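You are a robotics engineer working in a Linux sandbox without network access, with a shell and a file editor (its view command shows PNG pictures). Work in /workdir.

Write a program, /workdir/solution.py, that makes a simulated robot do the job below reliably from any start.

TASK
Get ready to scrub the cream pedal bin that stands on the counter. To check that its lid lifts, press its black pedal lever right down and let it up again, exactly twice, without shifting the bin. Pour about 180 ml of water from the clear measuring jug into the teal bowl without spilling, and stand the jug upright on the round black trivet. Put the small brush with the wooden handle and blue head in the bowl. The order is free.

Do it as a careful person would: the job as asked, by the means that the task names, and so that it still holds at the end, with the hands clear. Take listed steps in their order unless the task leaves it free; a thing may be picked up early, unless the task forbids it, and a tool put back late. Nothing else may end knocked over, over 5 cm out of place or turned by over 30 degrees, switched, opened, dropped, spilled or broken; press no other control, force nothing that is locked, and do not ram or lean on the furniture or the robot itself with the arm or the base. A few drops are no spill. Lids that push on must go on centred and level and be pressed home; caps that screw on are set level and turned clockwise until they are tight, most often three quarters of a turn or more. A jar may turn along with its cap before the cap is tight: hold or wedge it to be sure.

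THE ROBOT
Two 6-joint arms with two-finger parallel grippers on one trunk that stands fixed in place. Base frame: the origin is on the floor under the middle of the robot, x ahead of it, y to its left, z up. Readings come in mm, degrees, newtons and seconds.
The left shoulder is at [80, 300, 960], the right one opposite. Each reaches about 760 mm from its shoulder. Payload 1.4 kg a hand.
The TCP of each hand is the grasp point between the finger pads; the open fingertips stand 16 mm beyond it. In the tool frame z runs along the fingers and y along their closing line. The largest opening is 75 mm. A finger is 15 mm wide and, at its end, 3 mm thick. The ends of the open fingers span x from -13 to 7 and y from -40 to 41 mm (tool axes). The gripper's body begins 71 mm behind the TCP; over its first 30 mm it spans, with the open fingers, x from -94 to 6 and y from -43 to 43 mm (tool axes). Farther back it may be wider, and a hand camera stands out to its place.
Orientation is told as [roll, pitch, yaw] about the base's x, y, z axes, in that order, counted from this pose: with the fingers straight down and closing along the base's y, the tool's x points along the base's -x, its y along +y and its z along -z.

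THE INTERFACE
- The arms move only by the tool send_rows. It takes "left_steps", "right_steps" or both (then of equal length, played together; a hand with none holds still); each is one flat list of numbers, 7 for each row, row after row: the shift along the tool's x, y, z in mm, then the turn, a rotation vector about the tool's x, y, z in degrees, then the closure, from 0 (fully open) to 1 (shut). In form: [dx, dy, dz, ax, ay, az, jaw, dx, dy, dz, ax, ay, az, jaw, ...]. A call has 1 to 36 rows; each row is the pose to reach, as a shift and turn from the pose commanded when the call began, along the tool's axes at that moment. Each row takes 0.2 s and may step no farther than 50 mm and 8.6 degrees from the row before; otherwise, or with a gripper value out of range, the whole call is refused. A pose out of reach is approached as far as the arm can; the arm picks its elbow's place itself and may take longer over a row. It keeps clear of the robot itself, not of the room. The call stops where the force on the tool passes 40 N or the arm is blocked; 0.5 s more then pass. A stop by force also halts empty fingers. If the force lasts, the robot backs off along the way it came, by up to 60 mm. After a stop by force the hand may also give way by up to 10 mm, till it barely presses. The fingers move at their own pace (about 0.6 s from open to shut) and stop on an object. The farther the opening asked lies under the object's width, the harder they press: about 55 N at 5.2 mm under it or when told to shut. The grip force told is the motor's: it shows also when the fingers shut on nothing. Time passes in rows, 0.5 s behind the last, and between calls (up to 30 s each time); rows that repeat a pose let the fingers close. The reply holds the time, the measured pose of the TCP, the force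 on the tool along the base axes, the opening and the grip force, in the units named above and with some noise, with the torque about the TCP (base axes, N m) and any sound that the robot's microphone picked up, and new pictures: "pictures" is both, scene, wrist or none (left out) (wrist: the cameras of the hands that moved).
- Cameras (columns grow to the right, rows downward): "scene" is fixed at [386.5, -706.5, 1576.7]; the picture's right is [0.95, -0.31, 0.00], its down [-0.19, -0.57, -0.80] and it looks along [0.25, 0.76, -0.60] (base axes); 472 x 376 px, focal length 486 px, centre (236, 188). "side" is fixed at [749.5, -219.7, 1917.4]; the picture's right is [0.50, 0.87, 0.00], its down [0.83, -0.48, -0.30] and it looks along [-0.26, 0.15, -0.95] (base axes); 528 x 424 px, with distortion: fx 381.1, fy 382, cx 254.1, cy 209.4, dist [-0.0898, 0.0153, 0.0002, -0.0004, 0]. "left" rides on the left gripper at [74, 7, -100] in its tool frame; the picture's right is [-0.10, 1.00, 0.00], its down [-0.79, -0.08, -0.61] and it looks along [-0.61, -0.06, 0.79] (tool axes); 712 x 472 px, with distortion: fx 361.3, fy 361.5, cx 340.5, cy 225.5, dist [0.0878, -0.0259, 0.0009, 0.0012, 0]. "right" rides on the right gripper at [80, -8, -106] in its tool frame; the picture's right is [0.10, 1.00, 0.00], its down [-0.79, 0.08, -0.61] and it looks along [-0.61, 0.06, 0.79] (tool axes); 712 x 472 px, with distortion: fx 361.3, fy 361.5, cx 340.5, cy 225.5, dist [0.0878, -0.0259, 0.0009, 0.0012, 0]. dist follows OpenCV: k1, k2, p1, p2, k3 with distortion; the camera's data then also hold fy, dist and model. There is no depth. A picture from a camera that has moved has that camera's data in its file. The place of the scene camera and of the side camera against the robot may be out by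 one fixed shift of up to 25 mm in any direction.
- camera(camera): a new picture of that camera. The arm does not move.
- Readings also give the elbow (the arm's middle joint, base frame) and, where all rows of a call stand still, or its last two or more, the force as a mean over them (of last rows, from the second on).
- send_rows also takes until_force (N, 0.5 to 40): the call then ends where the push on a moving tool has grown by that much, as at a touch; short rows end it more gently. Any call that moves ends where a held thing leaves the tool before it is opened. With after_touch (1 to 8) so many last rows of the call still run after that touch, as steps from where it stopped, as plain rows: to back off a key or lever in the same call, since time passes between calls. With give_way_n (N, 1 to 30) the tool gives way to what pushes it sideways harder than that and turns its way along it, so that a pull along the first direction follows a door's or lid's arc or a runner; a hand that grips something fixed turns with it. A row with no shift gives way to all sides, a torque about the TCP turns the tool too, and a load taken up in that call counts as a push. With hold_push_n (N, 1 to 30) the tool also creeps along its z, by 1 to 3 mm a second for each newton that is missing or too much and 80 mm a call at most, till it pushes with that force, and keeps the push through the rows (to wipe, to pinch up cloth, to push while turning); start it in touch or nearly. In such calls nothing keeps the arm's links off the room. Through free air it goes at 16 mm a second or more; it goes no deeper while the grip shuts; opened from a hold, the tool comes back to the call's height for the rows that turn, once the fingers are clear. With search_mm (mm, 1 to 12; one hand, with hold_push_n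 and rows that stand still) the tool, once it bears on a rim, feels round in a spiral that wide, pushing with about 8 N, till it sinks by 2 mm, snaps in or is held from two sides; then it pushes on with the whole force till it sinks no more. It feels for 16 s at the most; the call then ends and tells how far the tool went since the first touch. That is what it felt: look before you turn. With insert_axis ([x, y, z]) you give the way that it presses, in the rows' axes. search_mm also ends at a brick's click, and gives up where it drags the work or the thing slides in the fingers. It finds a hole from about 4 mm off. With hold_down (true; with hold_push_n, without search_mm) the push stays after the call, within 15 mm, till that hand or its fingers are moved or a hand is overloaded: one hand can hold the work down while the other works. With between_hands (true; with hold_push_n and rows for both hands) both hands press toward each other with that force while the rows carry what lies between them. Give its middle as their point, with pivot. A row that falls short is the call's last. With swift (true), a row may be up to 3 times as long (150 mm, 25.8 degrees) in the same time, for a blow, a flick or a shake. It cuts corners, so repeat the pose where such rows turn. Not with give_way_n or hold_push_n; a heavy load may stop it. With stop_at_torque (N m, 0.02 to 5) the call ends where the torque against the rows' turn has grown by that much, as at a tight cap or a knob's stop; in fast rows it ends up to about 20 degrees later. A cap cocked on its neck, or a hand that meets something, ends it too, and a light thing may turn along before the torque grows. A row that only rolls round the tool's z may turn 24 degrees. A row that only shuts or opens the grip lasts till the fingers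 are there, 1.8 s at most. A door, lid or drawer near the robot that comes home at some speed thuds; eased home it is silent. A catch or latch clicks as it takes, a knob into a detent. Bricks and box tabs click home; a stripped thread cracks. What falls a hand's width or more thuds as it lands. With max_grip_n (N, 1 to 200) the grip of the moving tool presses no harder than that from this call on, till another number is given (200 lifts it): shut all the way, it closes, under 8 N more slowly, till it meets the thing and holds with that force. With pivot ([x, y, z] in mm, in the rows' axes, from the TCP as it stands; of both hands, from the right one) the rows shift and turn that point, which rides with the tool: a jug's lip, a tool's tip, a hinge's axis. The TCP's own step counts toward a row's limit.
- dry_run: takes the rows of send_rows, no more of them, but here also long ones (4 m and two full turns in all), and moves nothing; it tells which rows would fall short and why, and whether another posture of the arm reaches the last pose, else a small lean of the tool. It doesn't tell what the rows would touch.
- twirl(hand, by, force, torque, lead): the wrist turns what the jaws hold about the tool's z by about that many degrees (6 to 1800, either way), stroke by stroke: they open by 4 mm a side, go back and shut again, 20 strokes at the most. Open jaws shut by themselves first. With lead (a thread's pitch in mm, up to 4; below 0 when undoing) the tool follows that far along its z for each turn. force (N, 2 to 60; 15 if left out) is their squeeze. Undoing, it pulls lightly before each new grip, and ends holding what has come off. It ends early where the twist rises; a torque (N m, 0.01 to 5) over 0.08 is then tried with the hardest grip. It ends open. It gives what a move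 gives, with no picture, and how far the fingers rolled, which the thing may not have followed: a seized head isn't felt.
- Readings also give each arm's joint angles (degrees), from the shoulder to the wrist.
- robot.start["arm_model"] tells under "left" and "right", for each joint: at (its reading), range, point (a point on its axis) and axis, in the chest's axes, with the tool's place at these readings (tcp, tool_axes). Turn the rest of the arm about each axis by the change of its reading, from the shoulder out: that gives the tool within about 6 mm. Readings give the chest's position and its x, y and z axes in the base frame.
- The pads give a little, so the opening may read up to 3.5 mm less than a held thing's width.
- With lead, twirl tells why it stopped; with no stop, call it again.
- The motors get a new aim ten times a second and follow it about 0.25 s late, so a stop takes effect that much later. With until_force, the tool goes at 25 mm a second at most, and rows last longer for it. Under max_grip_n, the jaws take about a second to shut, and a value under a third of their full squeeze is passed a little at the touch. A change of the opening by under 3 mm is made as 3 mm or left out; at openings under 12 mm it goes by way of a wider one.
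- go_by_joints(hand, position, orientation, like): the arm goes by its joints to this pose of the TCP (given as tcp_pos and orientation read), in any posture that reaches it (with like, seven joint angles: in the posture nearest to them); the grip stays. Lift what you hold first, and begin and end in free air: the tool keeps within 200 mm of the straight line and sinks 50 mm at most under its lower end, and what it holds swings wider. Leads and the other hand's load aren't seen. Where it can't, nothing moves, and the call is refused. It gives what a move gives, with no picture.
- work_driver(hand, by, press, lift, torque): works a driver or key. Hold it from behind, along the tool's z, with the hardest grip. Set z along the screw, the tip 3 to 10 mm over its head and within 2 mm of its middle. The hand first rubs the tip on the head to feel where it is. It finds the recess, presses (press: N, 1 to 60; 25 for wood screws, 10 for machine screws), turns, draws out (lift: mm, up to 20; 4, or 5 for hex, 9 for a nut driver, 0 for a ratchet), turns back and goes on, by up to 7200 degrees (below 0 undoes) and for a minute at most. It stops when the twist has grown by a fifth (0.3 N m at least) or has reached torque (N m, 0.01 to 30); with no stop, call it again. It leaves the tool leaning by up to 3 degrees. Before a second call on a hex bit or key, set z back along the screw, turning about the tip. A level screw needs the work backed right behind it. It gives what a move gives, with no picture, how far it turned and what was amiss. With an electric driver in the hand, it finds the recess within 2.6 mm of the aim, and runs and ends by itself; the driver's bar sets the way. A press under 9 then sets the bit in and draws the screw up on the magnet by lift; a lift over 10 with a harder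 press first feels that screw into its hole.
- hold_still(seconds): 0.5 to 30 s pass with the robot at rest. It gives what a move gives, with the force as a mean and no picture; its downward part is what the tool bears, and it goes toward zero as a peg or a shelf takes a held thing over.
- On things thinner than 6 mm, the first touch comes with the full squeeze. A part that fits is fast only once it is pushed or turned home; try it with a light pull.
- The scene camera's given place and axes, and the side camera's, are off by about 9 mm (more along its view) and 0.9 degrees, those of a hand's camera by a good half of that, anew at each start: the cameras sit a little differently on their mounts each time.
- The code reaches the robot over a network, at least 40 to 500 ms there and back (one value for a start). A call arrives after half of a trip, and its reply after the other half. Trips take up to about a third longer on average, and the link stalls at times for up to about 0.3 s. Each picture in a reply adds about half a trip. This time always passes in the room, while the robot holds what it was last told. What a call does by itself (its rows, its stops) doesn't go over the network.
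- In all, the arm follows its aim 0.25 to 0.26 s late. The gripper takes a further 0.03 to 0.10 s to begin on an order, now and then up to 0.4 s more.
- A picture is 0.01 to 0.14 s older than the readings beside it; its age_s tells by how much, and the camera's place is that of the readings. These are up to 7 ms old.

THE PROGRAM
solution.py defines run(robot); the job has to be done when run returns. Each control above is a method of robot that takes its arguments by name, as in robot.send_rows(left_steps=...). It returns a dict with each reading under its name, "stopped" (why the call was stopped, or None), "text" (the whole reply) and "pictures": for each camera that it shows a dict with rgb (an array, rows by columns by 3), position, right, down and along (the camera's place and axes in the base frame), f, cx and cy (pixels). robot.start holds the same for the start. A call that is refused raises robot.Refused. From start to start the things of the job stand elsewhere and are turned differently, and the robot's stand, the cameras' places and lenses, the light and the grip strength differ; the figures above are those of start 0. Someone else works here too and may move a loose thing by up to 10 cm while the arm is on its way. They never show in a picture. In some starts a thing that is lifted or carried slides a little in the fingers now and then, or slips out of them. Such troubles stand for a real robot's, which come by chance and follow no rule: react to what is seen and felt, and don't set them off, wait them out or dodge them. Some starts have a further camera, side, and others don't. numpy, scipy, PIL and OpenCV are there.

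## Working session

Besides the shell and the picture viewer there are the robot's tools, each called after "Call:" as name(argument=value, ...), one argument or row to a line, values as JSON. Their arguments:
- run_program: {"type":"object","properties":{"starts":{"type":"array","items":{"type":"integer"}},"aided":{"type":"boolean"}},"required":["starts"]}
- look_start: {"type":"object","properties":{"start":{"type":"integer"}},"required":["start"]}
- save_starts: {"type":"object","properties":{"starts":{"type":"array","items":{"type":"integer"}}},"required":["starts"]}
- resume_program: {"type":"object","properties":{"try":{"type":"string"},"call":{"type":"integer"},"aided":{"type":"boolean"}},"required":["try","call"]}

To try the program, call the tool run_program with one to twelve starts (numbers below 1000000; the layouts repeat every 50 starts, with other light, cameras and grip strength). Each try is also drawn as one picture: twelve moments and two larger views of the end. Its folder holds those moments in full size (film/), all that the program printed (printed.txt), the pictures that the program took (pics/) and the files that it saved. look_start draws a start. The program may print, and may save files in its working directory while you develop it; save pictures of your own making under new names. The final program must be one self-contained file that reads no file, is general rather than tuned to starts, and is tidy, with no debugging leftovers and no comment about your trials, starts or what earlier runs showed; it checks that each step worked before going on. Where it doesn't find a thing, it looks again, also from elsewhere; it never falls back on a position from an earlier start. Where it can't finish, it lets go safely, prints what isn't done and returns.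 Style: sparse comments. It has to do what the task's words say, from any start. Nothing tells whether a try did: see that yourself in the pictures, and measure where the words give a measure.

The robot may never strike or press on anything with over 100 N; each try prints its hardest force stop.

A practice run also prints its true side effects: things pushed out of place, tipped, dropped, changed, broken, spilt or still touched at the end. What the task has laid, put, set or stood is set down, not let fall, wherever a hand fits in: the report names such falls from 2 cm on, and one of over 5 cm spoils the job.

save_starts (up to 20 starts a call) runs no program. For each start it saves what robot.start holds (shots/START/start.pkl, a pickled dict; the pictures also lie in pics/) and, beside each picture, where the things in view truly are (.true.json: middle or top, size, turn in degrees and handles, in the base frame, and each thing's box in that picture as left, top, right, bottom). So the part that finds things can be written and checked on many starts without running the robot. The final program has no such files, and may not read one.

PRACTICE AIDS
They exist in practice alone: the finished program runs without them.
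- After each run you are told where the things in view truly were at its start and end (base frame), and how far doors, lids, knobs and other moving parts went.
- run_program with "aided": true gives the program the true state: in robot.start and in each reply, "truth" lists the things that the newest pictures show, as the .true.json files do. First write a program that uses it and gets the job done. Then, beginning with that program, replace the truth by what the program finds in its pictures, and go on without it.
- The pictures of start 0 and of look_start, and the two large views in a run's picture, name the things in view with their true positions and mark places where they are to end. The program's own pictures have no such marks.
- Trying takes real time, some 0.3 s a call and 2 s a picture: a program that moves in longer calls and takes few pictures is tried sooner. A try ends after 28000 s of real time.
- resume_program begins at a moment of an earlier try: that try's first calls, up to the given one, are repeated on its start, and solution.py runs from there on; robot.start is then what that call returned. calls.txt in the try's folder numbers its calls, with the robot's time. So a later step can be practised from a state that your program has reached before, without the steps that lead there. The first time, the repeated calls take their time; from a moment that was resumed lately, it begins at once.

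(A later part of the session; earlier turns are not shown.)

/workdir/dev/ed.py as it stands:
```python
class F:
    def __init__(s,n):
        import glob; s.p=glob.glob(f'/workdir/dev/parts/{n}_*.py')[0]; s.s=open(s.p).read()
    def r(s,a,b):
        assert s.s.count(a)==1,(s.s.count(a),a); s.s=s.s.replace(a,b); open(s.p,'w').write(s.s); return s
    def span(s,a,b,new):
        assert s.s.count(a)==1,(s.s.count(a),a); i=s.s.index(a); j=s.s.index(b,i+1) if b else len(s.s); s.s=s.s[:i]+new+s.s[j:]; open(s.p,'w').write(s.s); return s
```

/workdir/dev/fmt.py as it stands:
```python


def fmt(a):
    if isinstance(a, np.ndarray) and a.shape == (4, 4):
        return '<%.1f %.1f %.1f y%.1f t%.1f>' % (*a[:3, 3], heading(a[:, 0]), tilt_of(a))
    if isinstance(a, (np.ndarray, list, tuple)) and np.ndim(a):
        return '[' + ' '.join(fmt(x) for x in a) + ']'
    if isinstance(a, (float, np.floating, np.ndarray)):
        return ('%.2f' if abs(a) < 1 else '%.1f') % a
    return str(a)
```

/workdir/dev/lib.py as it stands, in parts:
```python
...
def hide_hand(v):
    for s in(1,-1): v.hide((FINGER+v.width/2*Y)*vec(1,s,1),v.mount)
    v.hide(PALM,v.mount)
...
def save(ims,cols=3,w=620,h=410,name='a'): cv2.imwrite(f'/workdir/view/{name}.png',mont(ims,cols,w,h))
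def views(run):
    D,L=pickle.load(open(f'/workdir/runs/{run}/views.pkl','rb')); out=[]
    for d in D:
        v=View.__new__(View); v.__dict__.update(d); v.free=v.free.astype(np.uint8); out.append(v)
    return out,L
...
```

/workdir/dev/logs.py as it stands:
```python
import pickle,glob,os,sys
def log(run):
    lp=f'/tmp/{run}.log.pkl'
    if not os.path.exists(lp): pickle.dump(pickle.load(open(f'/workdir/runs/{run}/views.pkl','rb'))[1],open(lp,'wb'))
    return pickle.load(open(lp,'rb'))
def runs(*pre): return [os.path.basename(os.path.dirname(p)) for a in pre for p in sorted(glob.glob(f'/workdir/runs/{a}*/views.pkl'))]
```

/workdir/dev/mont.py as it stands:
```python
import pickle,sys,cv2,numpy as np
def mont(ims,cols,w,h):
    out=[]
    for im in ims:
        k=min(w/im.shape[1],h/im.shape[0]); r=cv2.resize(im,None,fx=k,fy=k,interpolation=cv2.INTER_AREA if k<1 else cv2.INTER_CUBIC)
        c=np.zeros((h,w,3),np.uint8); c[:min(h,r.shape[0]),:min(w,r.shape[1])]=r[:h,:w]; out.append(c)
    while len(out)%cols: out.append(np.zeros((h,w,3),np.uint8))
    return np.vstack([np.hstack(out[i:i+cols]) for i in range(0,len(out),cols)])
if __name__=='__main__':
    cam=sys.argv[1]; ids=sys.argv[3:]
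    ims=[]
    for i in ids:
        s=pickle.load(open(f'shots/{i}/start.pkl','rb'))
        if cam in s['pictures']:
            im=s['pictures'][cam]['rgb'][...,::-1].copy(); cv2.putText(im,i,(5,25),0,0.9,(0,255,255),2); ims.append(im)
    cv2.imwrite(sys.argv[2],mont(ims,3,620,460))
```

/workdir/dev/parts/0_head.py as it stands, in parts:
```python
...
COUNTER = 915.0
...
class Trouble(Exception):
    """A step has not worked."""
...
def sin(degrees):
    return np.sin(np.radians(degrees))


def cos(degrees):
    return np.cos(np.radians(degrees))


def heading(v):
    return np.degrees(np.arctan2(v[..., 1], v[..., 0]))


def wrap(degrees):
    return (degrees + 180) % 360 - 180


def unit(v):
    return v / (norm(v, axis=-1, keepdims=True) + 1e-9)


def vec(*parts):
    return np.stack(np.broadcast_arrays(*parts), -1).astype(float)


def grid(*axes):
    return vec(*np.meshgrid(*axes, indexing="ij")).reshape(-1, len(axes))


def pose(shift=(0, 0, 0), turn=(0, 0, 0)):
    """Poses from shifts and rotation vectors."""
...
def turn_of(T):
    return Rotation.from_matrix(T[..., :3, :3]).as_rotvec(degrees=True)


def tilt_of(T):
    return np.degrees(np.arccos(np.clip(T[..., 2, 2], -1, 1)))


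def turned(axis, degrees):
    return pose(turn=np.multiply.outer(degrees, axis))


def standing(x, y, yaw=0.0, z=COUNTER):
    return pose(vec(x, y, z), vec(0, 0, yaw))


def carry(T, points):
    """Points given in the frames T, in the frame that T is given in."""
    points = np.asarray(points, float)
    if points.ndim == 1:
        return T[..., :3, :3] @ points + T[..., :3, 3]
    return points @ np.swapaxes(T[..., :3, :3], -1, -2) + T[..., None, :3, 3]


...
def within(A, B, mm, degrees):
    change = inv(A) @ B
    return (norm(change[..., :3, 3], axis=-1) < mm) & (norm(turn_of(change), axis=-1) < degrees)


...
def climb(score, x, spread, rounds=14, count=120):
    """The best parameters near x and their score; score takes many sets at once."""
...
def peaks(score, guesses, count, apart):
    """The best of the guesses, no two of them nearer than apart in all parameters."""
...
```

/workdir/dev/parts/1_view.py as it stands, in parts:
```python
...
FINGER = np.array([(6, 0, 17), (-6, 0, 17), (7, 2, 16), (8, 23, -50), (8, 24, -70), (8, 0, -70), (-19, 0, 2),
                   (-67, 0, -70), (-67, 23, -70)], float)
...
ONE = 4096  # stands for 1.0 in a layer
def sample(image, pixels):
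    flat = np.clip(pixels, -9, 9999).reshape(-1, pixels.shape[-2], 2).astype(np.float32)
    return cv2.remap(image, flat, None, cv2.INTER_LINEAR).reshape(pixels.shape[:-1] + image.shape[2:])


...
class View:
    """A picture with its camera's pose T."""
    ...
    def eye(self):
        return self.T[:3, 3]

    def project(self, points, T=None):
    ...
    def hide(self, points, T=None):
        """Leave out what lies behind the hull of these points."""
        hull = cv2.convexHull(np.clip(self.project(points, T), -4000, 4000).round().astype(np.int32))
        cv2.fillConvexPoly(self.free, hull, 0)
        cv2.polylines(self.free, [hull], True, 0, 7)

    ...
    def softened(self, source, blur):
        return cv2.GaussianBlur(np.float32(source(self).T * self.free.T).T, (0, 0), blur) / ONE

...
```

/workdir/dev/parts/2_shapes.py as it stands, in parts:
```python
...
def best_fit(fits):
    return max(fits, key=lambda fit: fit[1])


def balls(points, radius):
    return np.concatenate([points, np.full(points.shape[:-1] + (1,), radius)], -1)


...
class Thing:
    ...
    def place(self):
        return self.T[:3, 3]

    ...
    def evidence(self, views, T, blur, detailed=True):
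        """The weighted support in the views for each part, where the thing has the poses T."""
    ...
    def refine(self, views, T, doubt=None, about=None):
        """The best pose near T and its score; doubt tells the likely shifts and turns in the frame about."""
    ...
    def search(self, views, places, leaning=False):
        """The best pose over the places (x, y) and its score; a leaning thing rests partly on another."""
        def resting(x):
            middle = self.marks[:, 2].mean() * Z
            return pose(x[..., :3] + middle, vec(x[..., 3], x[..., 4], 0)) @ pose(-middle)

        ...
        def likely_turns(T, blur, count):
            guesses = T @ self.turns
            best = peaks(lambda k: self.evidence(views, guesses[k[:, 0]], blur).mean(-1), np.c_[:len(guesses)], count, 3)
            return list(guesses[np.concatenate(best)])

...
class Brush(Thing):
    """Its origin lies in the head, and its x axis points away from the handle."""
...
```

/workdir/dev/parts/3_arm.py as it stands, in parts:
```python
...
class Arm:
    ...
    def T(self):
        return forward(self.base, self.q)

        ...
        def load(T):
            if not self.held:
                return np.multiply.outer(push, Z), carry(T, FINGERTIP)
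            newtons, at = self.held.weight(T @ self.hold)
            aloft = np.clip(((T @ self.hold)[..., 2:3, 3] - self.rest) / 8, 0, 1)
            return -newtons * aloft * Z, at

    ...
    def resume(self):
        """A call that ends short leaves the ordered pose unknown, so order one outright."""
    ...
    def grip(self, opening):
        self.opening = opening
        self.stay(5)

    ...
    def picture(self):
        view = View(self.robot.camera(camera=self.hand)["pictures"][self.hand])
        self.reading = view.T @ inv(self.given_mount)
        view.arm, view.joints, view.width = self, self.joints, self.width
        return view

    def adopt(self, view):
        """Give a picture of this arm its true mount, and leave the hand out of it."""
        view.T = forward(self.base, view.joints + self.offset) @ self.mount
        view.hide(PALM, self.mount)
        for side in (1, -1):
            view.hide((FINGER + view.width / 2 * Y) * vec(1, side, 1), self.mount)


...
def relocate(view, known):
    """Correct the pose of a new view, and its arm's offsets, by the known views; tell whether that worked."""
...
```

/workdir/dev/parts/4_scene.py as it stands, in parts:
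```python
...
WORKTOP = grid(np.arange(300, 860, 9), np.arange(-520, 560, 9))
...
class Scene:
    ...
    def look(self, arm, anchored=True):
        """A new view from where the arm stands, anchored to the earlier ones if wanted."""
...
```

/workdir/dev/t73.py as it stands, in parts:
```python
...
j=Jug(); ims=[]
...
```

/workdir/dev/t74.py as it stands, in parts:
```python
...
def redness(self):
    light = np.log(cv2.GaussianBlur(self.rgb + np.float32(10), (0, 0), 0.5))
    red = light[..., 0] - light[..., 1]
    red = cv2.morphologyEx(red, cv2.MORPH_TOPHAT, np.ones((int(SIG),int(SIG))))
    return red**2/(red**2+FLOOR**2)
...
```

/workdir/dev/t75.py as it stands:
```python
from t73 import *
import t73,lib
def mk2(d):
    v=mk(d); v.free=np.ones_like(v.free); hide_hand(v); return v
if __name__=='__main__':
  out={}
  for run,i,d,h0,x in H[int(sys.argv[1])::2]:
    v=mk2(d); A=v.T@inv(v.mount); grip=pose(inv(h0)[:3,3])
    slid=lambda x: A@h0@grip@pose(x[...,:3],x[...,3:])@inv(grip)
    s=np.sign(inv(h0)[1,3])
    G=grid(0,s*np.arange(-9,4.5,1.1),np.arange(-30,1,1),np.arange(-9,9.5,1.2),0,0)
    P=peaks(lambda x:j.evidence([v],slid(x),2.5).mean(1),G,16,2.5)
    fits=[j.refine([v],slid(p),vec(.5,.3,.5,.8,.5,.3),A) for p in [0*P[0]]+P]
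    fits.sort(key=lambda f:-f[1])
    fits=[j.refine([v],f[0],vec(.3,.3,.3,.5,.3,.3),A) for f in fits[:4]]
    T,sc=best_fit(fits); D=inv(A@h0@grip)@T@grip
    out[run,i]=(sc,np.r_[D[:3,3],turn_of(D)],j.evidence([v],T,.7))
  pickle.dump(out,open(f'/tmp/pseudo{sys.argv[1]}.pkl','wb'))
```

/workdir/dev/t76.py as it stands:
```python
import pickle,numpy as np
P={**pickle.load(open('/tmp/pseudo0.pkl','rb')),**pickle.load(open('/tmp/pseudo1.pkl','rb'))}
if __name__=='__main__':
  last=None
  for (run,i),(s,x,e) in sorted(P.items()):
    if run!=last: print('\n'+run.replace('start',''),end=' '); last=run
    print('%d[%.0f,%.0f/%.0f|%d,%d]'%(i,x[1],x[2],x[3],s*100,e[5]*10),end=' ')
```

```bash
cd /workdir/dev && cat > t77.py <<'E'
from t75 import *
for a in sys.argv[1:]:
    r,i=a.split(':')
    run,i,d,h0,x=[h for h in H if h[0]==r[:3]+'_start'+r[3:] and h[1]==int(i)][0]
    v=mk2(d); im=v.rgb[...,::-1].copy(); im[v.free==0,1]=im[v.free==0,1]//2+90
    print(a,fmt(v.mount[:3,3]),v.focal,v.centre)
    ims.append(np.ascontiguousarray(im[::-1,::-1]))
save(ims,3,600,398)
E
python t77.py 038113:20 02817:20 03161:20 03479:20 038129:20 038153:20
```

```text
038113:20 [72.9 -9.7 -98.4] [361.3 361.5] [340.5 225.5]
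02817:20 [76.2 -9.6 -91.0] [361.3 361.5] [340.5 225.5]
03161:20 [74.5 -5.3 -90.7] [361.3 361.5] [340.5 225.5]
03479:20 [75.7 -10.4 -105.5] [361.3 361.5] [340.5 225.5]
038129:20 [78.0 -8.6 -100.5] [361.3 361.5] [340.5 225.5]
038153:20 [77.8 -2.2 -112.7] [361.3 361.5] [340.5 225.5]
```

View /workdir/view/a.png

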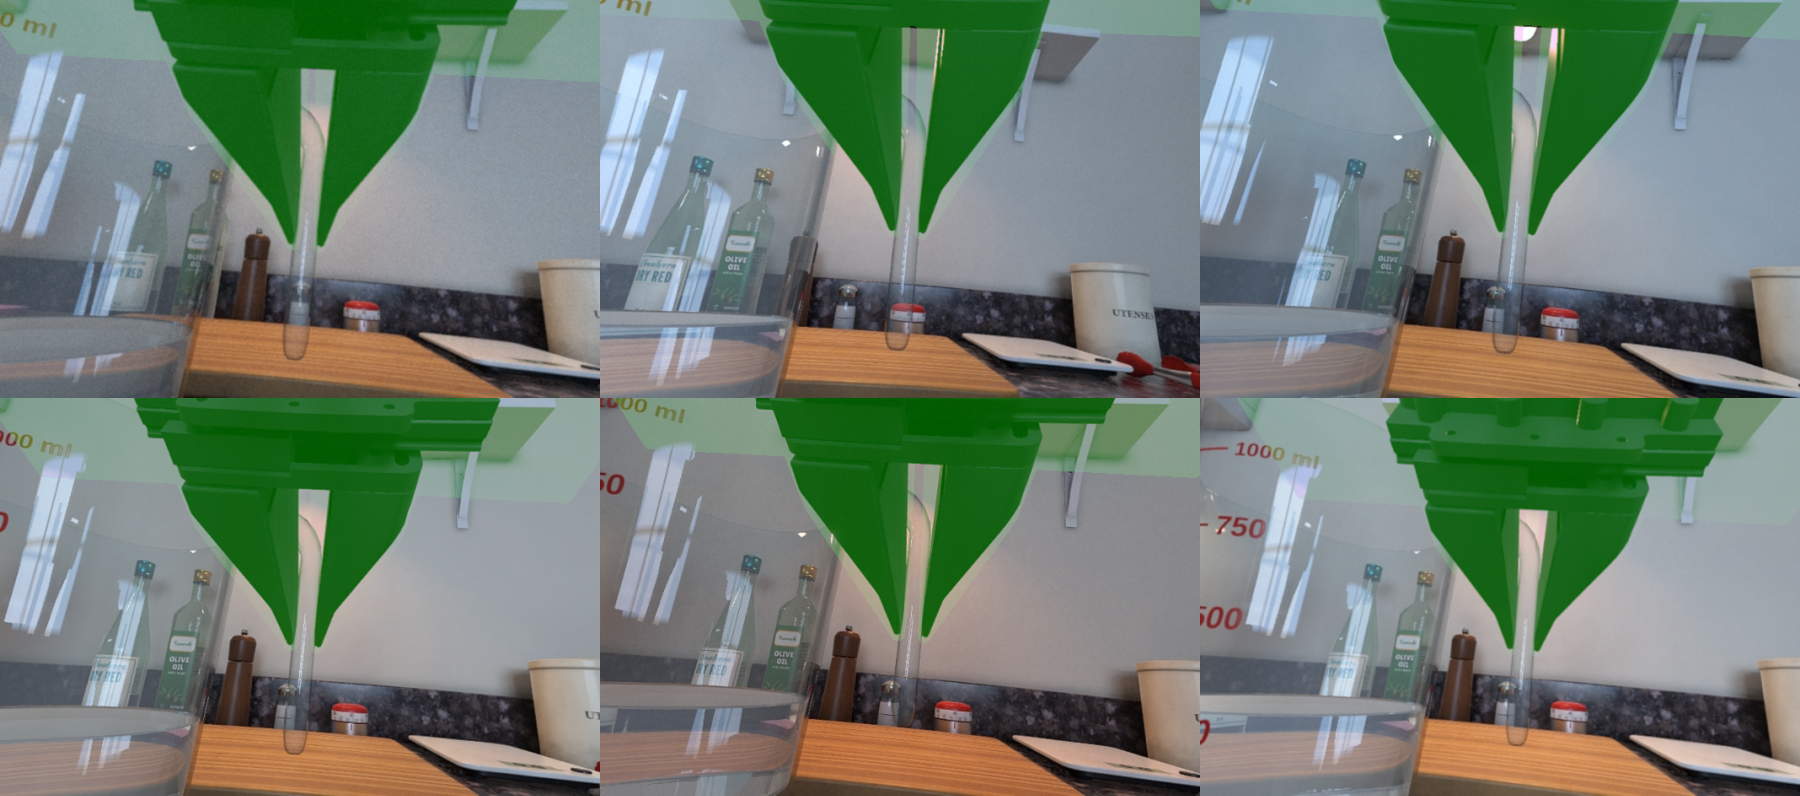

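```bash
cd /workdir/dev && python - <<'E'
from ed import F
F(1).r("PALM = grid((-90, 8), (-62, 62), (-125, -63))","PALM = grid((-90, 8), (-44, 44), (-125, -63))")
E
cat >> t77.py <<'E'
ims=ims[:3]
for run in ('038_start153','038_start113','038_start129'):
  V,L=views(run)
  for v in (V[0],V[6]):
    v.free=np.ones_like(v.free); v.mount=[w for w in V if w.hand==v.hand][-1].mount; hide_hand(v); im=v.rgb[...,::-1].copy(); im[v.free==0,1]=im[v.free==0,1]//2+90;ims.append(np.ascontiguousarray(im[::-1,::-1]))
save(ims,3,500,332)
E
python t77.py 038113:20  03479:20 038153:20
```

```text
038113:20 [72.9 -9.7 -98.4] [361.3 361.5] [340.5 225.5]
03479:20 [75.7 -10.4 -105.5] [361.3 361.5] [340.5 225.5]
038153:20 [77.8 -2.2 -112.7] [361.3 361.5] [340.5 225.5]
```

View /workdir/view/a.png

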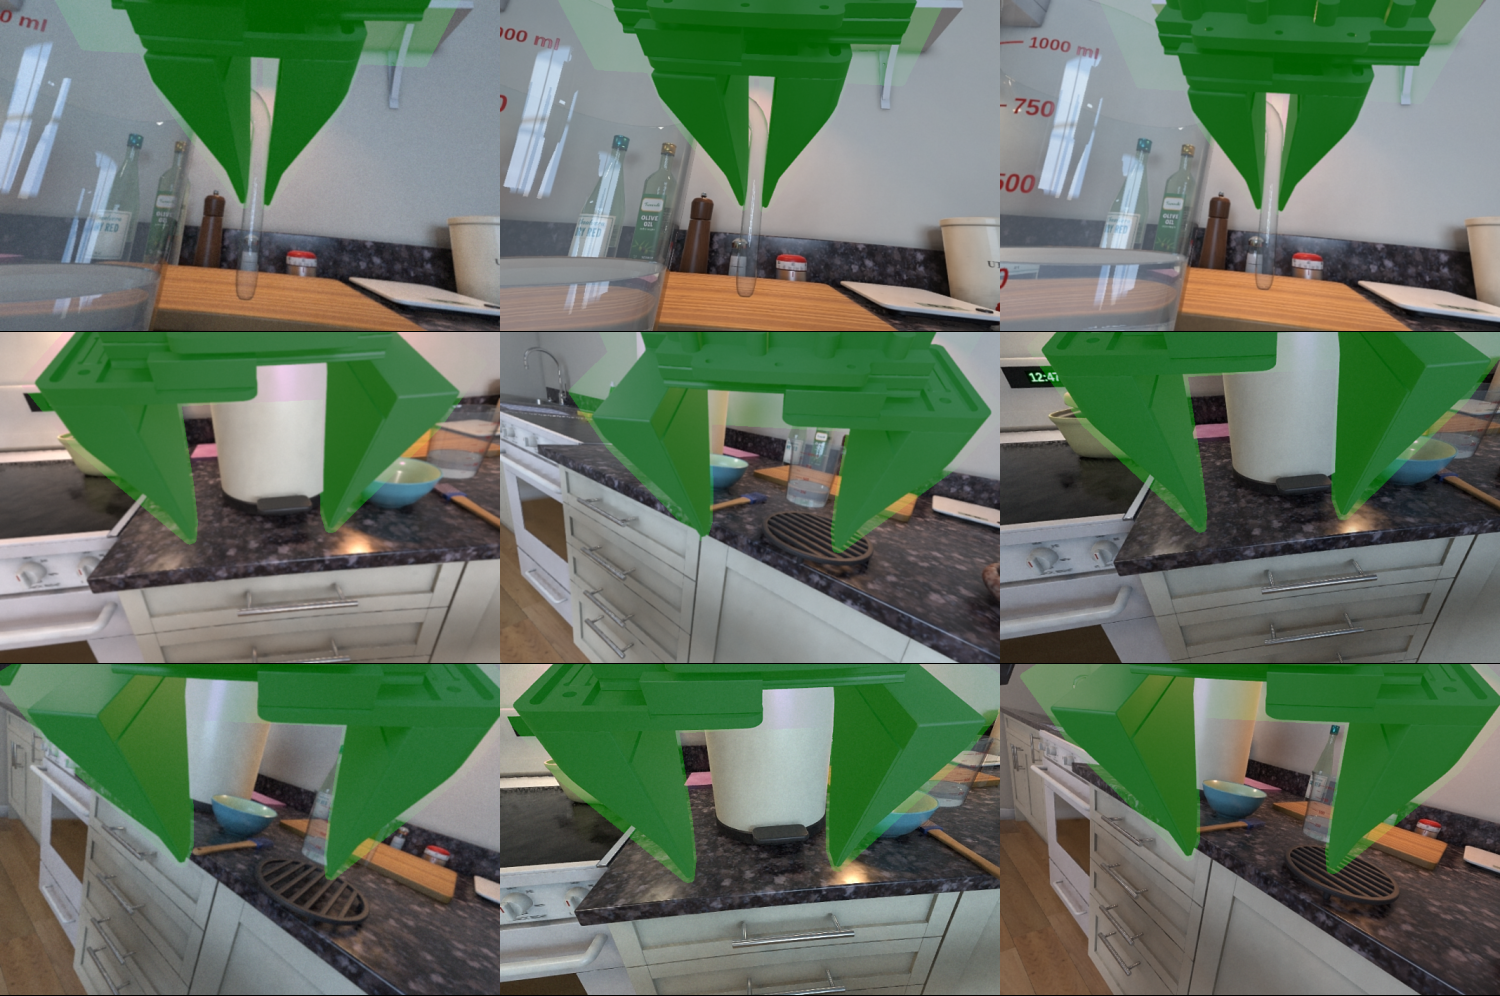

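```bash
cd /workdir/dev && (OMP_NUM_THREADS=1 timeout 570 python t75.py 0 & OMP_NUM_THREADS=1 timeout 570 python t75.py 1; wait); python t76.py | grep "028_17\|028_26\|030_56\|031_6[1259]\|032_124\|034_7[89]\|038_1[12][39]"
```

```text
028_17 20[-1,1/-7|30,5] 22[1,3/-5|27,6] 24[-8,-4/-10|29,6] 28[-3,-2/0|29,8] 31[-0,4/-7|29,5] 
028_26 20[0,-1/0|28,9] 22[0,2/-1|27,11] 24[-1,-1/0|26,7] 28[-1,3/-1|34,11] 31[-1,-0/-0|29,9] 
030_56 20[1,-2/1|29,6] 22[0,-1/1|29,7] 24[-0,-1/1|25,7] 28[1,1/1|28,8] 31[0,-2/0|28,7] 
031_61 20[-6,-12/-7|21,3] 22[-8,-13/-12|25,6] 24[-5,-3/-4|23,3] 28[-3,-4/-7|25,3] 31[-2,-3/-4|25,3] 
031_62 20[-0,-2/0|30,9] 22[0,-1/1|27,9] 24[-2,-2/-1|27,9] 28[4,-8/-5|29,7] 31[4,-8/-6|30,7] 
031_65 20[1,-2/1|29,8] 22[0,-2/0|25,9] 24[-0,-2/1|26,9] 28[-1,-2/0|33,9] 31[-1,-2/0|32,9] 
031_69 20[1,-2/0|29,8] 22[0,-2/0|29,10] 24[0,-2/0|30,9] 28[-2,-6/-3|29,9] 31[-1,-8/-3|31,9] 
032_124 20[2,-2/1|31,8] 22[1,-5/-1|30,10] 24[-2,-5/-1|27,8] 28[-1,-8/1|30,8] 31[-2,-8/1|29,10] 
034_78 20[1,-2/1|29,9] 22[1,-3/1|30,9] 24[0,-2/0|28,10] 28[4,-9/-4|27,7] 31[-4,-13/-10|28,6] 
034_79 20[-1,-2/1|28,9] 22[-2,0/0|26,10] 24[-2,-0/1|27,9] 28[-2,-1/1|33,10] 31[-1,-2/1|32,10] 
038_113 20[1,-1/1|27,8] 22[1,-1/5|24,6] 24[-3,-18/-6|22,6] 26[-8,-23/9|29,11] 29[-8,-23/9|29,10] 30[-6,4/-8|24,3] 33[-7,-25/8|27,10] 34[-5,3/-10|25,4] 37[-4,-28/5|23,4] 38[-3,4/-9|25,5] 41[-6,2/-7|25,4] 42[-8,-26/9|26,9] 45[-6,2/-7|29,4] 46[-6,3/-8|26,4] 49[-6,2/-7|27,3] 63[-7,-27/-1|23,5] 64[-5,-31/10|26,8] 65[-5,-29/10|24,9] 66[-5,-30/10|24,9] 67[-6,-30/10|25,8] 68[-5,-31/10|26,8] 
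038_129 20[0,1/1|31,11] 22[-5,-27/-9|21,5] 24[-2,-16/4|24,9] 26[-1,-18/7|29,8] 29[-1,-20/6|32,9] 
```

```bash
cd /workdir/dev && python - <<'E'
from ed import F
f=F(1)
f.r('''    def redness(self):
        """How far each pixel stands out in red from those around it."""''','''    def redness(self, faint):
        """How far each pixel stands out in red from those around it."""''')
F(1).r("+ 0.02 ** 2)","+ faint ** 2)")
F(1).r('''    def softened(self, source, blur):
        return cv2.GaussianBlur(np.float32(source(self).T * self.free.T).T, (0, 0), blur) / ONE''','''    def softened(self, blur, source, *options):
        return cv2.GaussianBlur(np.float32(source(self, *options).T * self.free.T).T, (0, 0), blur) / ONE''')
F(1).r('''        pixels = self.project(points)
        return legible * sample(self.softened(View.redness, blur), pixels) / ONE, legible * sample(self.free, pixels)''','''        """Print close to the camera has to be bold to count."""
        pixels, close = self.project(points), norm(points.reshape(-1, 3).mean(0) - self.eye) < 100
        red = sample(self.softened(blur, View.redness, 0.2 if close else 0.02), pixels) / ONE
        return legible * red, legible * sample(self.free, pixels)''')
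F(1).r("self.softened(View.edges, blur)","self.softened(blur, View.edges)")
E
cat > t78.py <<'E'
from t75 import *
for run,i,d,h0,x in H:
    if i==20: v=mk2(d); print(run[4:],int(norm(carry(v.T@inv(v.mount)@h0,j.prints[0]).mean(0)-v.eye)),end=' ')
E
python t78.py;  (OMP_NUM_THREADS=1 timeout 570 python t75.py 0 & OMP_NUM_THREADS=1 timeout 570 python t75.py 1; wait); python t76.py | grep "028_17\|028_26\|030_56\|031_6[1259]\|032_124\|034_7[89]\|038_1[12][39]"
```

```text
start102 129 start29 134 start17 126 start26 132 start58 217 start77 134 start54 131 start59 131 start50 128 start51 129 start53 130 start56 128 start57 139 start60 143 start61 121 start62 125 start63 140 start64 129 start65 129 start66 134 start69 122 start105 219 start118 130 start124 123 start70 127 start71 134 start72 134 start73 132 start155 213 start158 216 start67 134 start74 129 start75 128 start76 136 start78 127 start79 131 start113 127 start117 133 start126 138 start127 128 start129 132 start153 131 start205 216 start224 140 028_17 20[-1,1/-7|30,5] 22[1,3/-5|27,6] 24[-8,-4/-10|29,6] 28[-3,-2/0|29,8] 31[-0,4/-7|29,5] 
028_26 20[0,-1/0|28,9] 22[0,2/-1|27,11] 24[-1,-1/0|26,7] 28[-1,3/-1|34,11] 31[-1,-0/-0|29,9] 
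030_56 20[1,-2/1|29,6] 22[0,-1/1|29,7] 24[-0,-1/1|25,7] 28[1,1/1|28,8] 31[0,-2/0|28,7] 
031_61 20[-6,-12/-7|21,3] 22[-8,-13/-12|25,6] 24[-5,-3/-4|23,3] 28[-3,-4/-7|25,3] 31[-2,-3/-4|25,3] 
031_62 20[-0,-2/0|30,9] 22[0,-1/1|27,9] 24[-2,-2/-1|27,9] 28[4,-8/-5|29,7] 31[4,-8/-6|30,7] 
031_65 20[1,-2/1|29,8] 22[0,-2/0|25,9] 24[-0,-2/1|26,9] 28[-1,-2/0|33,9] 31[-1,-2/0|32,9] 
031_69 20[1,-2/0|29,8] 22[0,-2/0|29,10] 24[0,-2/0|30,9] 28[-2,-6/-3|29,9] 31[-1,-8/-3|31,9] 
032_124 20[2,-2/1|31,8] 22[1,-5/-1|30,10] 24[-2,-5/-1|27,8] 28[-1,-8/1|30,8] 31[-2,-8/1|29,10] 
034_78 20[1,-2/1|29,9] 22[1,-3/1|30,9] 24[0,-2/0|28,10] 28[4,-9/-4|27,7] 31[-4,-13/-10|28,6] 
034_79 20[-1,-2/1|28,9] 22[-2,0/0|26,10] 24[-2,-0/1|27,9] 28[-2,-1/1|33,10] 31[-1,-2/1|32,10] 
038_113 20[1,-1/1|27,8] 22[1,-1/5|24,6] 24[-3,-18/-6|22,6] 26[-8,-23/9|29,11] 29[-8,-23/9|29,10] 30[-6,4/-8|24,3] 33[-7,-25/8|27,10] 34[-5,3/-10|25,4] 37[-4,-28/5|23,4] 38[-3,4/-9|25,5] 41[-6,2/-7|25,4] 42[-8,-26/9|26,9] 45[-6,2/-7|29,4] 46[-6,3/-8|26,4] 49[-6,2/-7|27,3] 63[-7,-27/-1|23,5] 64[-5,-31/10|26,8] 65[-5,-29/10|24,9] 66[-5,-30/10|24,9] 67[-6,-30/10|25,8] 68[-5,-31/10|26,8] 
038_129 20[0,1/1|31,11] 22[-5,-27/-9|21,5] 24[-2,-16/4|24,9] 26[-1,-18/7|29,8] 29[-1,-20/6|32,9] 
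```

```bash
cd /workdir/dev && sed -i 's/- self.eye) < 100/- self.eye) < 160/' parts/1_view.py && sed -i "s/for run,i,d,h0,x in H\[int(sys.argv\[1\])::2\]:/for run,i,d,h0,x in [h for h in H if len(sys.argv)<3 or __import__('re').search(sys.argv[2],h[0].replace('start',''))][int(sys.argv[1])::2]:/" t75.py && S="028_17|028_26|030_56|031_6[1259]|032_124|034_7[89]|038_1[12][39]"; (OMP_NUM_THREADS=1 timeout 570 python t75.py 0 $S & OMP_NUM_THREADS=1 timeout 570 python t75.py 1 $S; wait); python t76.py
```

```text
028_17 20[-1,1/-7|28,5] 22[-3,-2/1|25,7] 24[5,-5/0|23,6] 28[-2,-2/1|28,6] 31[-2,-2/1|27,6] 
028_26 20[1,-1/0|24,8] 22[1,3/0|25,6] 24[-0,-0/0|24,8] 28[-2,3/-1|28,7] 31[-1,-1/-0|26,8] 
030_56 20[1,-2/1|28,5] 22[1,-1/1|27,6] 24[-0,-1/1|24,6] 28[1,1/1|25,6] 31[-1,-2/-1|26,6] 
031_61 20[-5,2/-8|22,1] 22[0,-1/1|20,3] 24[-11,-4/-5|19,0] 28[-2,-2/-3|21,0] 31[-0,-1/-2|22,2] 
031_62 20[-0,-2/0|27,8] 22[-1,1/-10|19,0] 24[-1,-2/-0|23,6] 28[-3,-8/-3|26,7] 31[4,-8/-6|28,6] 
031_65 20[1,-2/1|27,6] 22[0,-2/0|20,5] 24[8,-1/1|23,7] 28[0,-2/0|28,7] 31[-0,-2/0|28,6] 
031_69 20[1,-2/0|28,7] 22[0,-2/0|25,7] 24[0,-2/0|24,5] 28[-0,-7/-3|29,7] 31[-1,-8/-3|29,7] 
032_124 20[2,-2/1|28,7] 22[3,-1/-11|24,3] 24[7,-4/-1|22,5] 28[-0,-8/1|26,6] 31[-1,-8/1|26,8] 
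034_78 20[1,-2/1|26,7] 22[-0,-3/1|25,6] 24[0,-2/0|24,7] 28[-2,-8/-0|25,7] 31[2,-5/-5|25,6] 
034_79 20[-1,-2/1|26,7] 22[-2,-1/1|21,6] 24[-2,1/1|24,8] 28[-1,-2/1|29,7] 31[-1,-2/1|28,7] 
038_113 20[1,-0/1|23,6] 22[4,-7/-2|24,6] 24[7,-5/5|23,7] 26[-7,-23/9|24,8] 29[-8,-23/9|25,8] 30[-8,-20/7|21,8] 33[-9,-23/7|22,8] 34[-7,-26/10|19,6] 37[-10,-23/6|20,6] 38[-4,-0/-8|19,0] 41[-7,-19/-5|18,4] 42[-7,-26/9|20,5] 45[-6,2/-7|21,0] 46[-7,3/-7|21,0] 49[-8,1/-8|20,0] 63[-11,-24/3|23,7] 64[-9,-24/-4|20,5] 65[-11,-26/3|21,6] 66[-7,-29/9|20,7] 67[-5,-30/9|20,7] 68[-10,-24/-5|20,5] 
038_129 20[-0,1/1|31,10] 22[-2,-25/-5|13,2] 24[-1,-17/4|23,9] 26[-1,-18/7|27,8] 29[1,-16/7|25,6] 
```

```bash
cd /workdir/dev && cat > t79.py <<'E'
from t75 import *
FL=float(sys.argv[1])
_r=View.softened
def soft(self,blur,source,*o):
    return _r(self,blur,source,*[FL if a==0.2 else a for a in o])
View.softened=soft
out={}
for run,i,d,h0,x in H:
    if run=='038_start113' and i>34: continue
    v=mk2(d); A=v.T@inv(v.mount); grip=pose(inv(h0)[:3,3])
    slid=lambda x: A@h0@grip@pose(x[...,:3],x[...,3:])@inv(grip)
    G=grid(0,np.arange(-7.5,8,1.5),np.arange(-27,1,1.2),np.arange(-9,9.5,1.5),0,0)
    P=peaks(lambda x:j.evidence([v],slid(x),2.5).mean(1),G,10,2.5)
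    fits=[j.refine([v],slid(p),vec(.5,.2,.5,.4,.5,.2),A) for p in [0*P[0]]+P]
    out[run,i]=[(inv(A@h0@grip)@T@grip,s) for T,s in fits]
pickle.dump(out,open(f'/tmp/fits{FL}.pkl','wb'))
E
(OMP_NUM_THREADS=1 timeout 575 python t79.py 0.02 & OMP_NUM_THREADS=1 timeout 575 python t79.py 0.1; wait); ls /tmp/fits*
```

```text
/tmp/fits0.02.pkl
/tmp/fits0.1.pkl
```

```bash
cd /workdir/dev && cat > t80.py <<'E'
from t75 import *
# hand-checked slides: run -> [(first view, y, z, roll)]
TR={'020_26':[(36,0,-5.5,-4)],'020_29':[(28,0,-5,-1)],'020_55':[(30,0,-8,3),(36,2,-22,-2)],'030_51':[(24,-1,-7,-2),(28,-4,-18,3)],'030_53':[(28,0,-8,-.5)],'030_57':[(28,0,-8,-2)],'031_62':[(28,0,-7,-1)],'031_68':[(38,0,-7,-2)],'031_69':[(28,-1,-7,-3)],
'032_108':[(26,0,-7,2),(59,0,-7,2)],'032_124':[(28,-1,-8,1)],'032_73':[(24,0,-7,6)],'033_105':[(16,0,-13,-5)],'034_155':[(28,0,-5,2)],'034_67':[(24,0,-9,0)],'034_74':[(24,0,-9,-2)],'034_78':[(28,0,-7,-1)],'038_113':[(22,0,-6,3),(26,-7,-23,9)],'038_127':[(20,0,-5,6)],'038_129':[(24,-1,-18,6)]}
for FL in (0.02,0.1):
  F=pickle.load(open(f'/tmp/fits{FL}.pkl','rb'))
  for floor,gain,kr,ky in [(.18,.06,.045,0),(.18,.04,.03,.02),(.15,.04,.03,.02),(.15,.03,.03,.02),(.15,.04,.02,.02),(.15,.05,.02,.01),(.13,.04,.02,.02),(.15,.03,.02,.02),(.15,.03,.03,.03)]:
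    last=None; E=[]; bad=[]
    for (run,i),fits in F.items():
        r=run.replace('start','')
        if run!=last or (r,i)==('032_108',59): cur=np.eye(4); last=run
        if (r,i)==('038_129',22): continue
        f=[(T,s-kr*(norm(turn_of(inv(cur)@T))/7.5)**2-ky*((T-cur)[1,3]/7.5)**2) for T,s in fits]
        un=[s for T,s in f if within(T,cur,4,3.5)]; T,s=best_fit(f)
        if s>=max([floor,*un])+gain: cur=T
        t=([(0,0,0,0)]+[t for t in TR.get(r,[]) if t[0]<=i])[-1]
        U=pose((0,*t[1:3]),(t[3],0,0)); C=pose(cur[:3,3]*(1-X),turn_of(cur)*X); pts=np.array([(168,0,64),(96,48,-81),(96,-48,-81)])
        e=norm(carry(U,pts)-carry(C,pts),axis=1).max(); E.append(e)
        if e>13: bad.append(f'{r}:{i}={e:.0f}')
    print(FL,floor,gain,kr,ky,'%.1f'%np.sqrt(np.mean(np.square(E))),*bad)
E
python t80.py
```

```text
0.02 0.18 0.06 0.045 0 5.3 033_105:16=14 033_105:19=14 038_113:26=30 038_113:29=30 038_113:30=30 038_113:33=30 038_113:34=30 038_129:24=24
0.02 0.18 0.04 0.03 0.02 5.1 033_105:16=13 033_105:19=13 034_155:24=16 038_113:26=30 038_113:29=30 038_113:30=30 038_113:33=30 038_113:34=30
0.02 0.15 0.04 0.03 0.02 5.1 033_105:16=13 033_105:19=13 034_155:24=16 038_113:24=16 038_113:26=18 038_113:29=18 038_113:30=18 038_113:33=35 038_113:34=47
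0.02 0.15 0.03 0.03 0.02 6.1 033_105:16=13 033_105:19=13 034_155:24=16 038_113:24=16 038_113:26=35 038_113:29=35 038_113:30=35 038_113:33=35 038_113:34=47
0.02 0.15 0.04 0.02 0.02 4.4 033_105:16=13 033_105:19=13 034_155:24=16 038_113:26=26 038_113:29=24 038_113:30=24 038_113:33=24 038_113:34=24
0.02 0.15 0.05 0.02 0.01 4.7 033_105:16=14 033_105:19=14 038_113:26=26 038_113:29=26 038_113:30=26 038_113:33=26 038_113:34=26
0.02 0.13 0.04 0.02 0.02 4.2 033_105:16=13 033_105:19=13 034_155:24=16 038_113:26=26 038_113:29=24 038_113:30=21 038_113:33=21 038_113:34=21
0.02 0.15 0.03 0.02 0.02 4.5 028_17:20=14 033_105:16=13 033_105:19=13 034_155:24=16 038_113:26=26 038_113:29=24 038_113:30=24 038_113:33=24 038_113:34=24
0.02 0.15 0.03 0.03 0.03 6.1 033_105:16=13 033_105:19=13 034_155:24=16 038_113:24=16 038_113:26=35 038_113:29=35 038_113:30=35 038_113:33=35 038_113:34=47
0.1 0.18 0.06 0.045 0 5.3 033_105:16=14 033_105:19=14 038_113:26=30 038_113:29=30 038_113:30=30 038_113:33=30 038_113:34=30 038_129:24=24
0.1 0.18 0.04 0.03 0.02 5.0 033_105:16=13 033_105:19=13 034_155:24=16 038_113:26=30 038_113:29=30 038_113:30=30 038_113:33=30 038_113:34=30
0.1 0.15 0.04 0.03 0.02 4.6 033_105:16=13 033_105:19=13 034_155:24=16 038_113:26=27 038_113:29=27 038_113:30=27 038_113:33=27 038_113:34=27
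0.1 0.15 0.03 0.03 0.02 2.6 033_105:16=13 033_105:19=13 034_155:24=16
0.1 0.15 0.04 0.02 0.02 2.5 033_105:16=13 033_105:19=13 034_155:24=16
0.1 0.15 0.05 0.02 0.01 2.4 033_105:16=14 033_105:19=14
0.1 0.13 0.04 0.02 0.02 2.9 033_105:16=13 033_105:19=13 034_155:24=16
0.1 0.15 0.03 0.02 0.02 2.6 033_105:16=13 033_105:19=13 034_155:24=16
0.1 0.15 0.03 0.03 0.03 4.6 033_105:16=13 033_105:19=13 034_155:24=16 038_113:26=27 038_113:29=27 038_113:30=27 038_113:33=27 038_113:34=27
```

```bash
cd /workdir/dev && python - <<'E'
from ed import F
F(1).r("0.2 if close else 0.02","0.1 if close else 0.02")
F(2).r("score - 0.045 * (norm","score - 0.03 * (norm")
F(2).r("max([0.18, *unmoved]) + 0.06","max([0.15, *unmoved]) + 0.05")
F(2).r("slides = grid(0, np.arange(-4, 4.5, 1.3), np.arange(-27, 1, 1.2), np.arange(-7.5, 8, 1.5), 0, 0)","slides = grid(0, np.arange(-7.5, 8, 1.5), np.arange(-27, 1, 1.2), np.arange(-9, 9.5, 1.5), 0, 0)")
F(4).r('''        other = self.other(arm)
        for *centre, radius in other.balls(other.q):
            if radius > 6 and carry(inv(view.T), centre)[2] > radius:
                view.hide(centre + radius * unit(grid(*[(-1, 0, 1)] * 3)))
        if anchored and relocate(view, self.known):''','''        other = self.other(arm)
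        for *centre, radius in other.balls(other.q):
            if radius > 6 and carry(inv(view.T), centre)[2] > radius:
                view.hide(centre + radius * unit(grid(*[(-1, 0, 1)] * 3)))
        if relocate(view, self.known):''')
F(4).r('''    def look(self, arm, anchored=True):
        """A new view from where the arm stands, anchored to the earlier ones if wanted."""
        view = arm.picture()
        arm.adopt(view)
        other = self.other(arm)
''','''    def look(self, arm):
        """A new view from where the arm stands, without the other arm and anchored to the earlier views."""
        view, other = arm.adopt(arm.picture()), self.other(arm)
''')
F(3).r('''            view.hide((FINGER + view.width / 2 * Y) * vec(1, side, 1), self.mount)
''','''            view.hide((FINGER + view.width / 2 * Y) * vec(1, side, 1), self.mount)
        return view
''')
F(4).r('''            for view in views:
                arm.adopt(view)
            self.known += views
''','''            self.known += map(arm.adopt, views)
''')
F(5).r("self.look(arm, False)","arm.adopt(arm.picture())")
F(3).r('''            self.resume()
            raise Trouble(f"the {self.hand} arm does not get to its aim")''','''            touched_down = self.held and within(pose(12 * Z) @ self.goal, self.T, 15, 7)  # having slid unseen
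            self.resume()
            if not touched_down:
                raise Trouble(f"the {self.hand} arm does not get to its aim")''')
F(2).r('''    turns = turned(Z, np.arange(0, 360, 4))
    doubt = vec(2, 2, 0.2, 0, 0, 1.5)
''','''    turns, dips = turned(Z, np.arange(0, 360, 4)), turned(Y, [0])
    leanings = grid(COUNTER + vec(3, 15), *[(-12, -6, 0, 6, 12)] * 2)
    doubt = vec(2, 2, 0.2, 0, 0, 1.5)
''')
F(2).span("        def likely_turns(T, blur, count):","        if len(views) == 1:",'''        def likely_turns(T, count):
            turns = T @ (np.concatenate(self.turns[:, None] @ self.dips) if leaning else self.turns)
            best = peaks(lambda k: self.evidence(views, turns[k[:, 0]], 2.0).mean(-1), np.c_[:len(turns)], count, 3)
            return list(turns[np.concatenate(best)])

        before = [] if self.T is None else [self.T]
        guesses, rests = list(before), self.leanings if leaning else [(self.floor, 0, 0)]
        for start in peaks(body_fit, np.array([(*place, *rest) for place in places for rest in rests]), 3, 25):
            spot = resting(climb(body_fit, start, (4, 4, *leaning * vec(4, 2, 2)), 5, 80 if leaning else 40)[0])
            guesses += likely_turns(spot, 1) + [spot @ turned(Z, heading(T[:, 0])) for T in before]
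        fits = [self.refine(views, T) for T in guesses]
        fits += [self.refine(views, T) for T in likely_turns(best_fit(fits)[0], 4)]
''')
E
cat ed.py; sed -n '/def search/,/def in_hand/p' parts/2_shapes.py; grep -h "hold brush" ../runs/03*/notes.txt | awk '{print $9,$10}' | sort | awk '{printf "%s/%s ", $1,$2}'
```

```text
class F:
    def __init__(s,n):
        import glob; s.p=glob.glob(f'/workdir/dev/parts/{n}_*.py')[0]; s.s=open(s.p).read()
    def r(s,a,b):
        assert s.s.count(a)==1,(s.s.count(a),a); s.s=s.s.replace(a,b); open(s.p,'w').write(s.s); return s
    def span(s,a,b,new):
        assert s.s.count(a)==1,(s.s.count(a),a); i=s.s.index(a); j=s.s.index(b,i+1) if b else len(s.s); s.s=s.s[:i]+new+s.s[j:]; open(s.p,'w').write(s.s); return s
    def search(self, views, places, leaning=False):
        """The best pose over the places (x, y) and its score; a leaning thing rests partly on another."""
        def resting(x):
            middle = self.marks[:, 2].mean() * Z
            return pose(x[..., :3] + middle, vec(x[..., 3], x[..., 4], 0)) @ pose(-middle)

        def body_fit(x):
            return self.evidence(views, resting(x), 3.0, False).mean(-1) - 0.002 * norm(x[:, 3:], axis=1)

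        def likely_turns(T, count):
            turns = T @ (np.concatenate(self.turns[:, None] @ self.dips) if leaning else self.turns)
            best = peaks(lambda k: self.evidence(views, turns[k[:, 0]], 2.0).mean(-1), np.c_[:len(turns)], count, 3)
            return list(turns[np.concatenate(best)])

        before = [] if self.T is None else [self.T]
        guesses, rests = list(before), self.leanings if leaning else [(self.floor, 0, 0)]
        for start in peaks(body_fit, np.array([(*place, *rest) for place in places for rest in rests]), 3, 25):
            spot = resting(climb(body_fit, start, (4, 4, *leaning * vec(4, 2, 2)), 5, 80 if leaning else 40)[0])
            guesses += likely_turns(spot, 1) + [spot @ turned(Z, heading(T[:, 0])) for T in before]
        fits = [self.refine(views, T) for T in guesses]
        fits += [self.refine(views, T) for T in likely_turns(best_fit(fits)[0], 4)]
        if len(views) == 1:
            return best_fit(fits)

        # Views disagree by some mm, which spoils a true fit more than a false one, so each also judges alone.
        fits = [fit for fit in fits if fit[1] > best_fit(fits)[1] - 0.07]
        if max(self.shift(T, fits[0][0]) for T, _ in fits) < 18:
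            return best_fit(fits)
        return max(fits, key=lambda fit: sum(fit[1] / 4 + self.refine([view], fit[0])[1] for view in views))

    def in_hand(self, view, hand, first_hold, hold):
0.22/0.22 0.22/0.22 0.24/0.23 0.25/0.22 0.26/0.26 0.27/0.24 0.27/0.26 0.27/0.26 0.27/0.26 0.27/0.27 0.27/0.27 0.28/0.27 0.28/0.27 0.28/0.28 0.28/0.28 0.29/0.27 0.29/0.28 0.29/0.28 0.29/0.28 0.29/0.28 0.29/0.29 0.29/0.29 0.29/0.29 0.29/0.29 0.29/0.29 0.29/0.29 0.30/0.25 0.30/0.28 0.30/0.28 0.30/0.28 0.30/0.29 0.30/0.29 0.30/0.29 0.30/0.29 0.30/0.30 0.30/0.30 0.30/0.30 0.30/0.30 0.30/0.30 0.30/0.30 0.30/0.30 0.31/0.30 0.31/0.30 0.31/0.31 0.31/0.31 0.31/0.31 0.31/0.31 0.31/0.31 0.31/0.31 0.31/0.31 0.31/0.31 0.32/0 0.32/0.31 0.32/0.31 0.32/0.31 0.32/0.32 0.32/0.32 0.32/0.32 0.32/0.32 0.32/0.32 0.32/0.32 0.33/0.31 0.33/0.33 0.33/0.33 0.33/0.33 0.33/0.33 0.33/0.33 0.33/0.33 0.33/0.33 0.33/0.33 0.33/0.33 0.33/0.33 0.33/0.33 0.34/0.34 0.34/0.34 0.34/0.34 0.34/0.34 0.34/0.34 0.34/0.34 0.34/0.34 0.34/0.34 0.34/0.34 0.34/0.34 0.35/0.34 0.35/0.35 0.35/0.35 0.36/0.36 
```

```bash
cd /workdir/dev && python - <<'E'
from ed import F
F(2).r('''    doubt = vec(2, 2, 0.2, 0, 0, 1.2)
''','''    dips, leanings = turned(Y, np.arange(-40, 45, 4)), grid(COUNTER + np.arange(0, 100, 11), 0, 0)
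    doubt = vec(2, 2, 0.2, 0, 0, 1.2)
''')
E
cat > t81.py <<'E'
from lib import *
import re
from logs import runs
def show(run,vs):
    b=Brush(); tr=[x for v in vs for x in v.truth or [] if x['name']=='pastry brush'][0]
    c=np.array(tr['centre'])+74*vec(cos(tr['yaw'])*cos(tr['tilt']),sin(tr['yaw'])*cos(tr['tilt']),-sin(tr['tilt']))-5.5*Z
    b.T=standing(c[0]-30,c[1]+20,tr['yaw']+20); t=time.time()
    T,s=b.search(vs,WORKTOP[norm(WORKTOP-b.place[:2],axis=1)<90],True)
    print(run[:3]+run[9:],fmt(s),(T[:3,3]-c).round().astype(int),int(wrap(heading(T[:,0])-tr['yaw'])),int(tilt_of(T)),tr['tilt'],'%.0fs'%(time.time()-t),end=' | ')
for run in runs('031','032','034','038')[int(sys.argv[1])::2]:
    l=[l for l in open(f'../runs/{run}/notes.txt') if 'in bowl' in l]
    V,L=views(run)
    if l:
        i=int(re.match(r'\d+/(\d+)',l[-1])[1]); show(run,V[i-1:i+1])
    elif run=='038_start129':
        for a,b in((49,51),(49,53),(51,55),(53,57),(61,63)): show(run,V[a:b])
E
(OMP_NUM_THREADS=1 python t81.py 0 >/tmp/o0 & OMP_NUM_THREADS=1 python t81.py 1 >/tmp/o1; wait); cat /tmp/o0 /tmp/o1
```

```text
03161 0.30 [ 5  3 -8] 0 22 21 3s | 03163 0.37 [-5  8  2] 0 21 23 3s | 03165 0.38 [-11   3   2] 0 22 23 3s | 03168 0.38 [-2 -3  0] 0 19 20 4s | 032118 0.41 [ 0 -2  0] 0 18 19 4s | 03270 0.14 [-90  39   8] -177 14 31 5s | 03272 0.41 [10 -3  1] 0 19 20 4s | 034155 0.34 [-1 -3  0] 0 20 20 4s | 03467 0.36 [-7  1 -1] 0 19 20 4s | 03475 0.41 [0 5 0] 0 19 19 4s | 03478 0.40 [ 2 -3  0] 0 19 20 4s | 038113 0.16 [-114   -4  -19] -48 38 23 5s | 038126 0.38 [-10  -3   2] 0 22 24 4s | 038129 0.15 [-95   7 -27] -168 34 29 4s | 038129 0.15 [-59  19 -44] 178 36 29 7s | 038129 0.15 [-78  32 -24] 158 35 29 8s | 038129 0.18 [-63  32 -33] 127 36 29 7s | 038129 0.21 [-87 -25 -34] 142 35 29 3s | 038205 0.38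 [ 0 -3  0] 0 19 20 4s | 03162 0.38 [-8  0  1] 0 19 20 3s | 03164 0.39 [-6  0 -1] 0 24 24 3s | 03166 0.40 [-10   4  -1] 0 20 21 3s | 03169 0.39 [-11   0   0] 0 19 20 3s | 032108 0.40 [-1 -6  0] 0 19 20 4s | 032124 0.38 [-6 -2  0] 0 20 21 4s | 03271 0.40 [-18   3  -1] 0 21 21 4s | 03273 0.32 [-2 -5 -2] 0 21 21 5s | 034158 0.39 [-2 -5  0] 0 20 20 4s | 03474 0.37 [-5 -1  0] 0 19 19 3s | 03476 0.37 [-10  -4   4] 0 21 24 4s | 03479 0.39 [-10   0   1] 0 19 20 3s | 038117 0.37 [-9 -1 -1] 0 20 20 3s | 038127 0.40 [6 8 0] 0 20 20 4s | 038153 0.39 [-9  2 -2] 0 20 20 3s | 038224 0.39 [-6  0 -1] 0 19 20 3s | 
```

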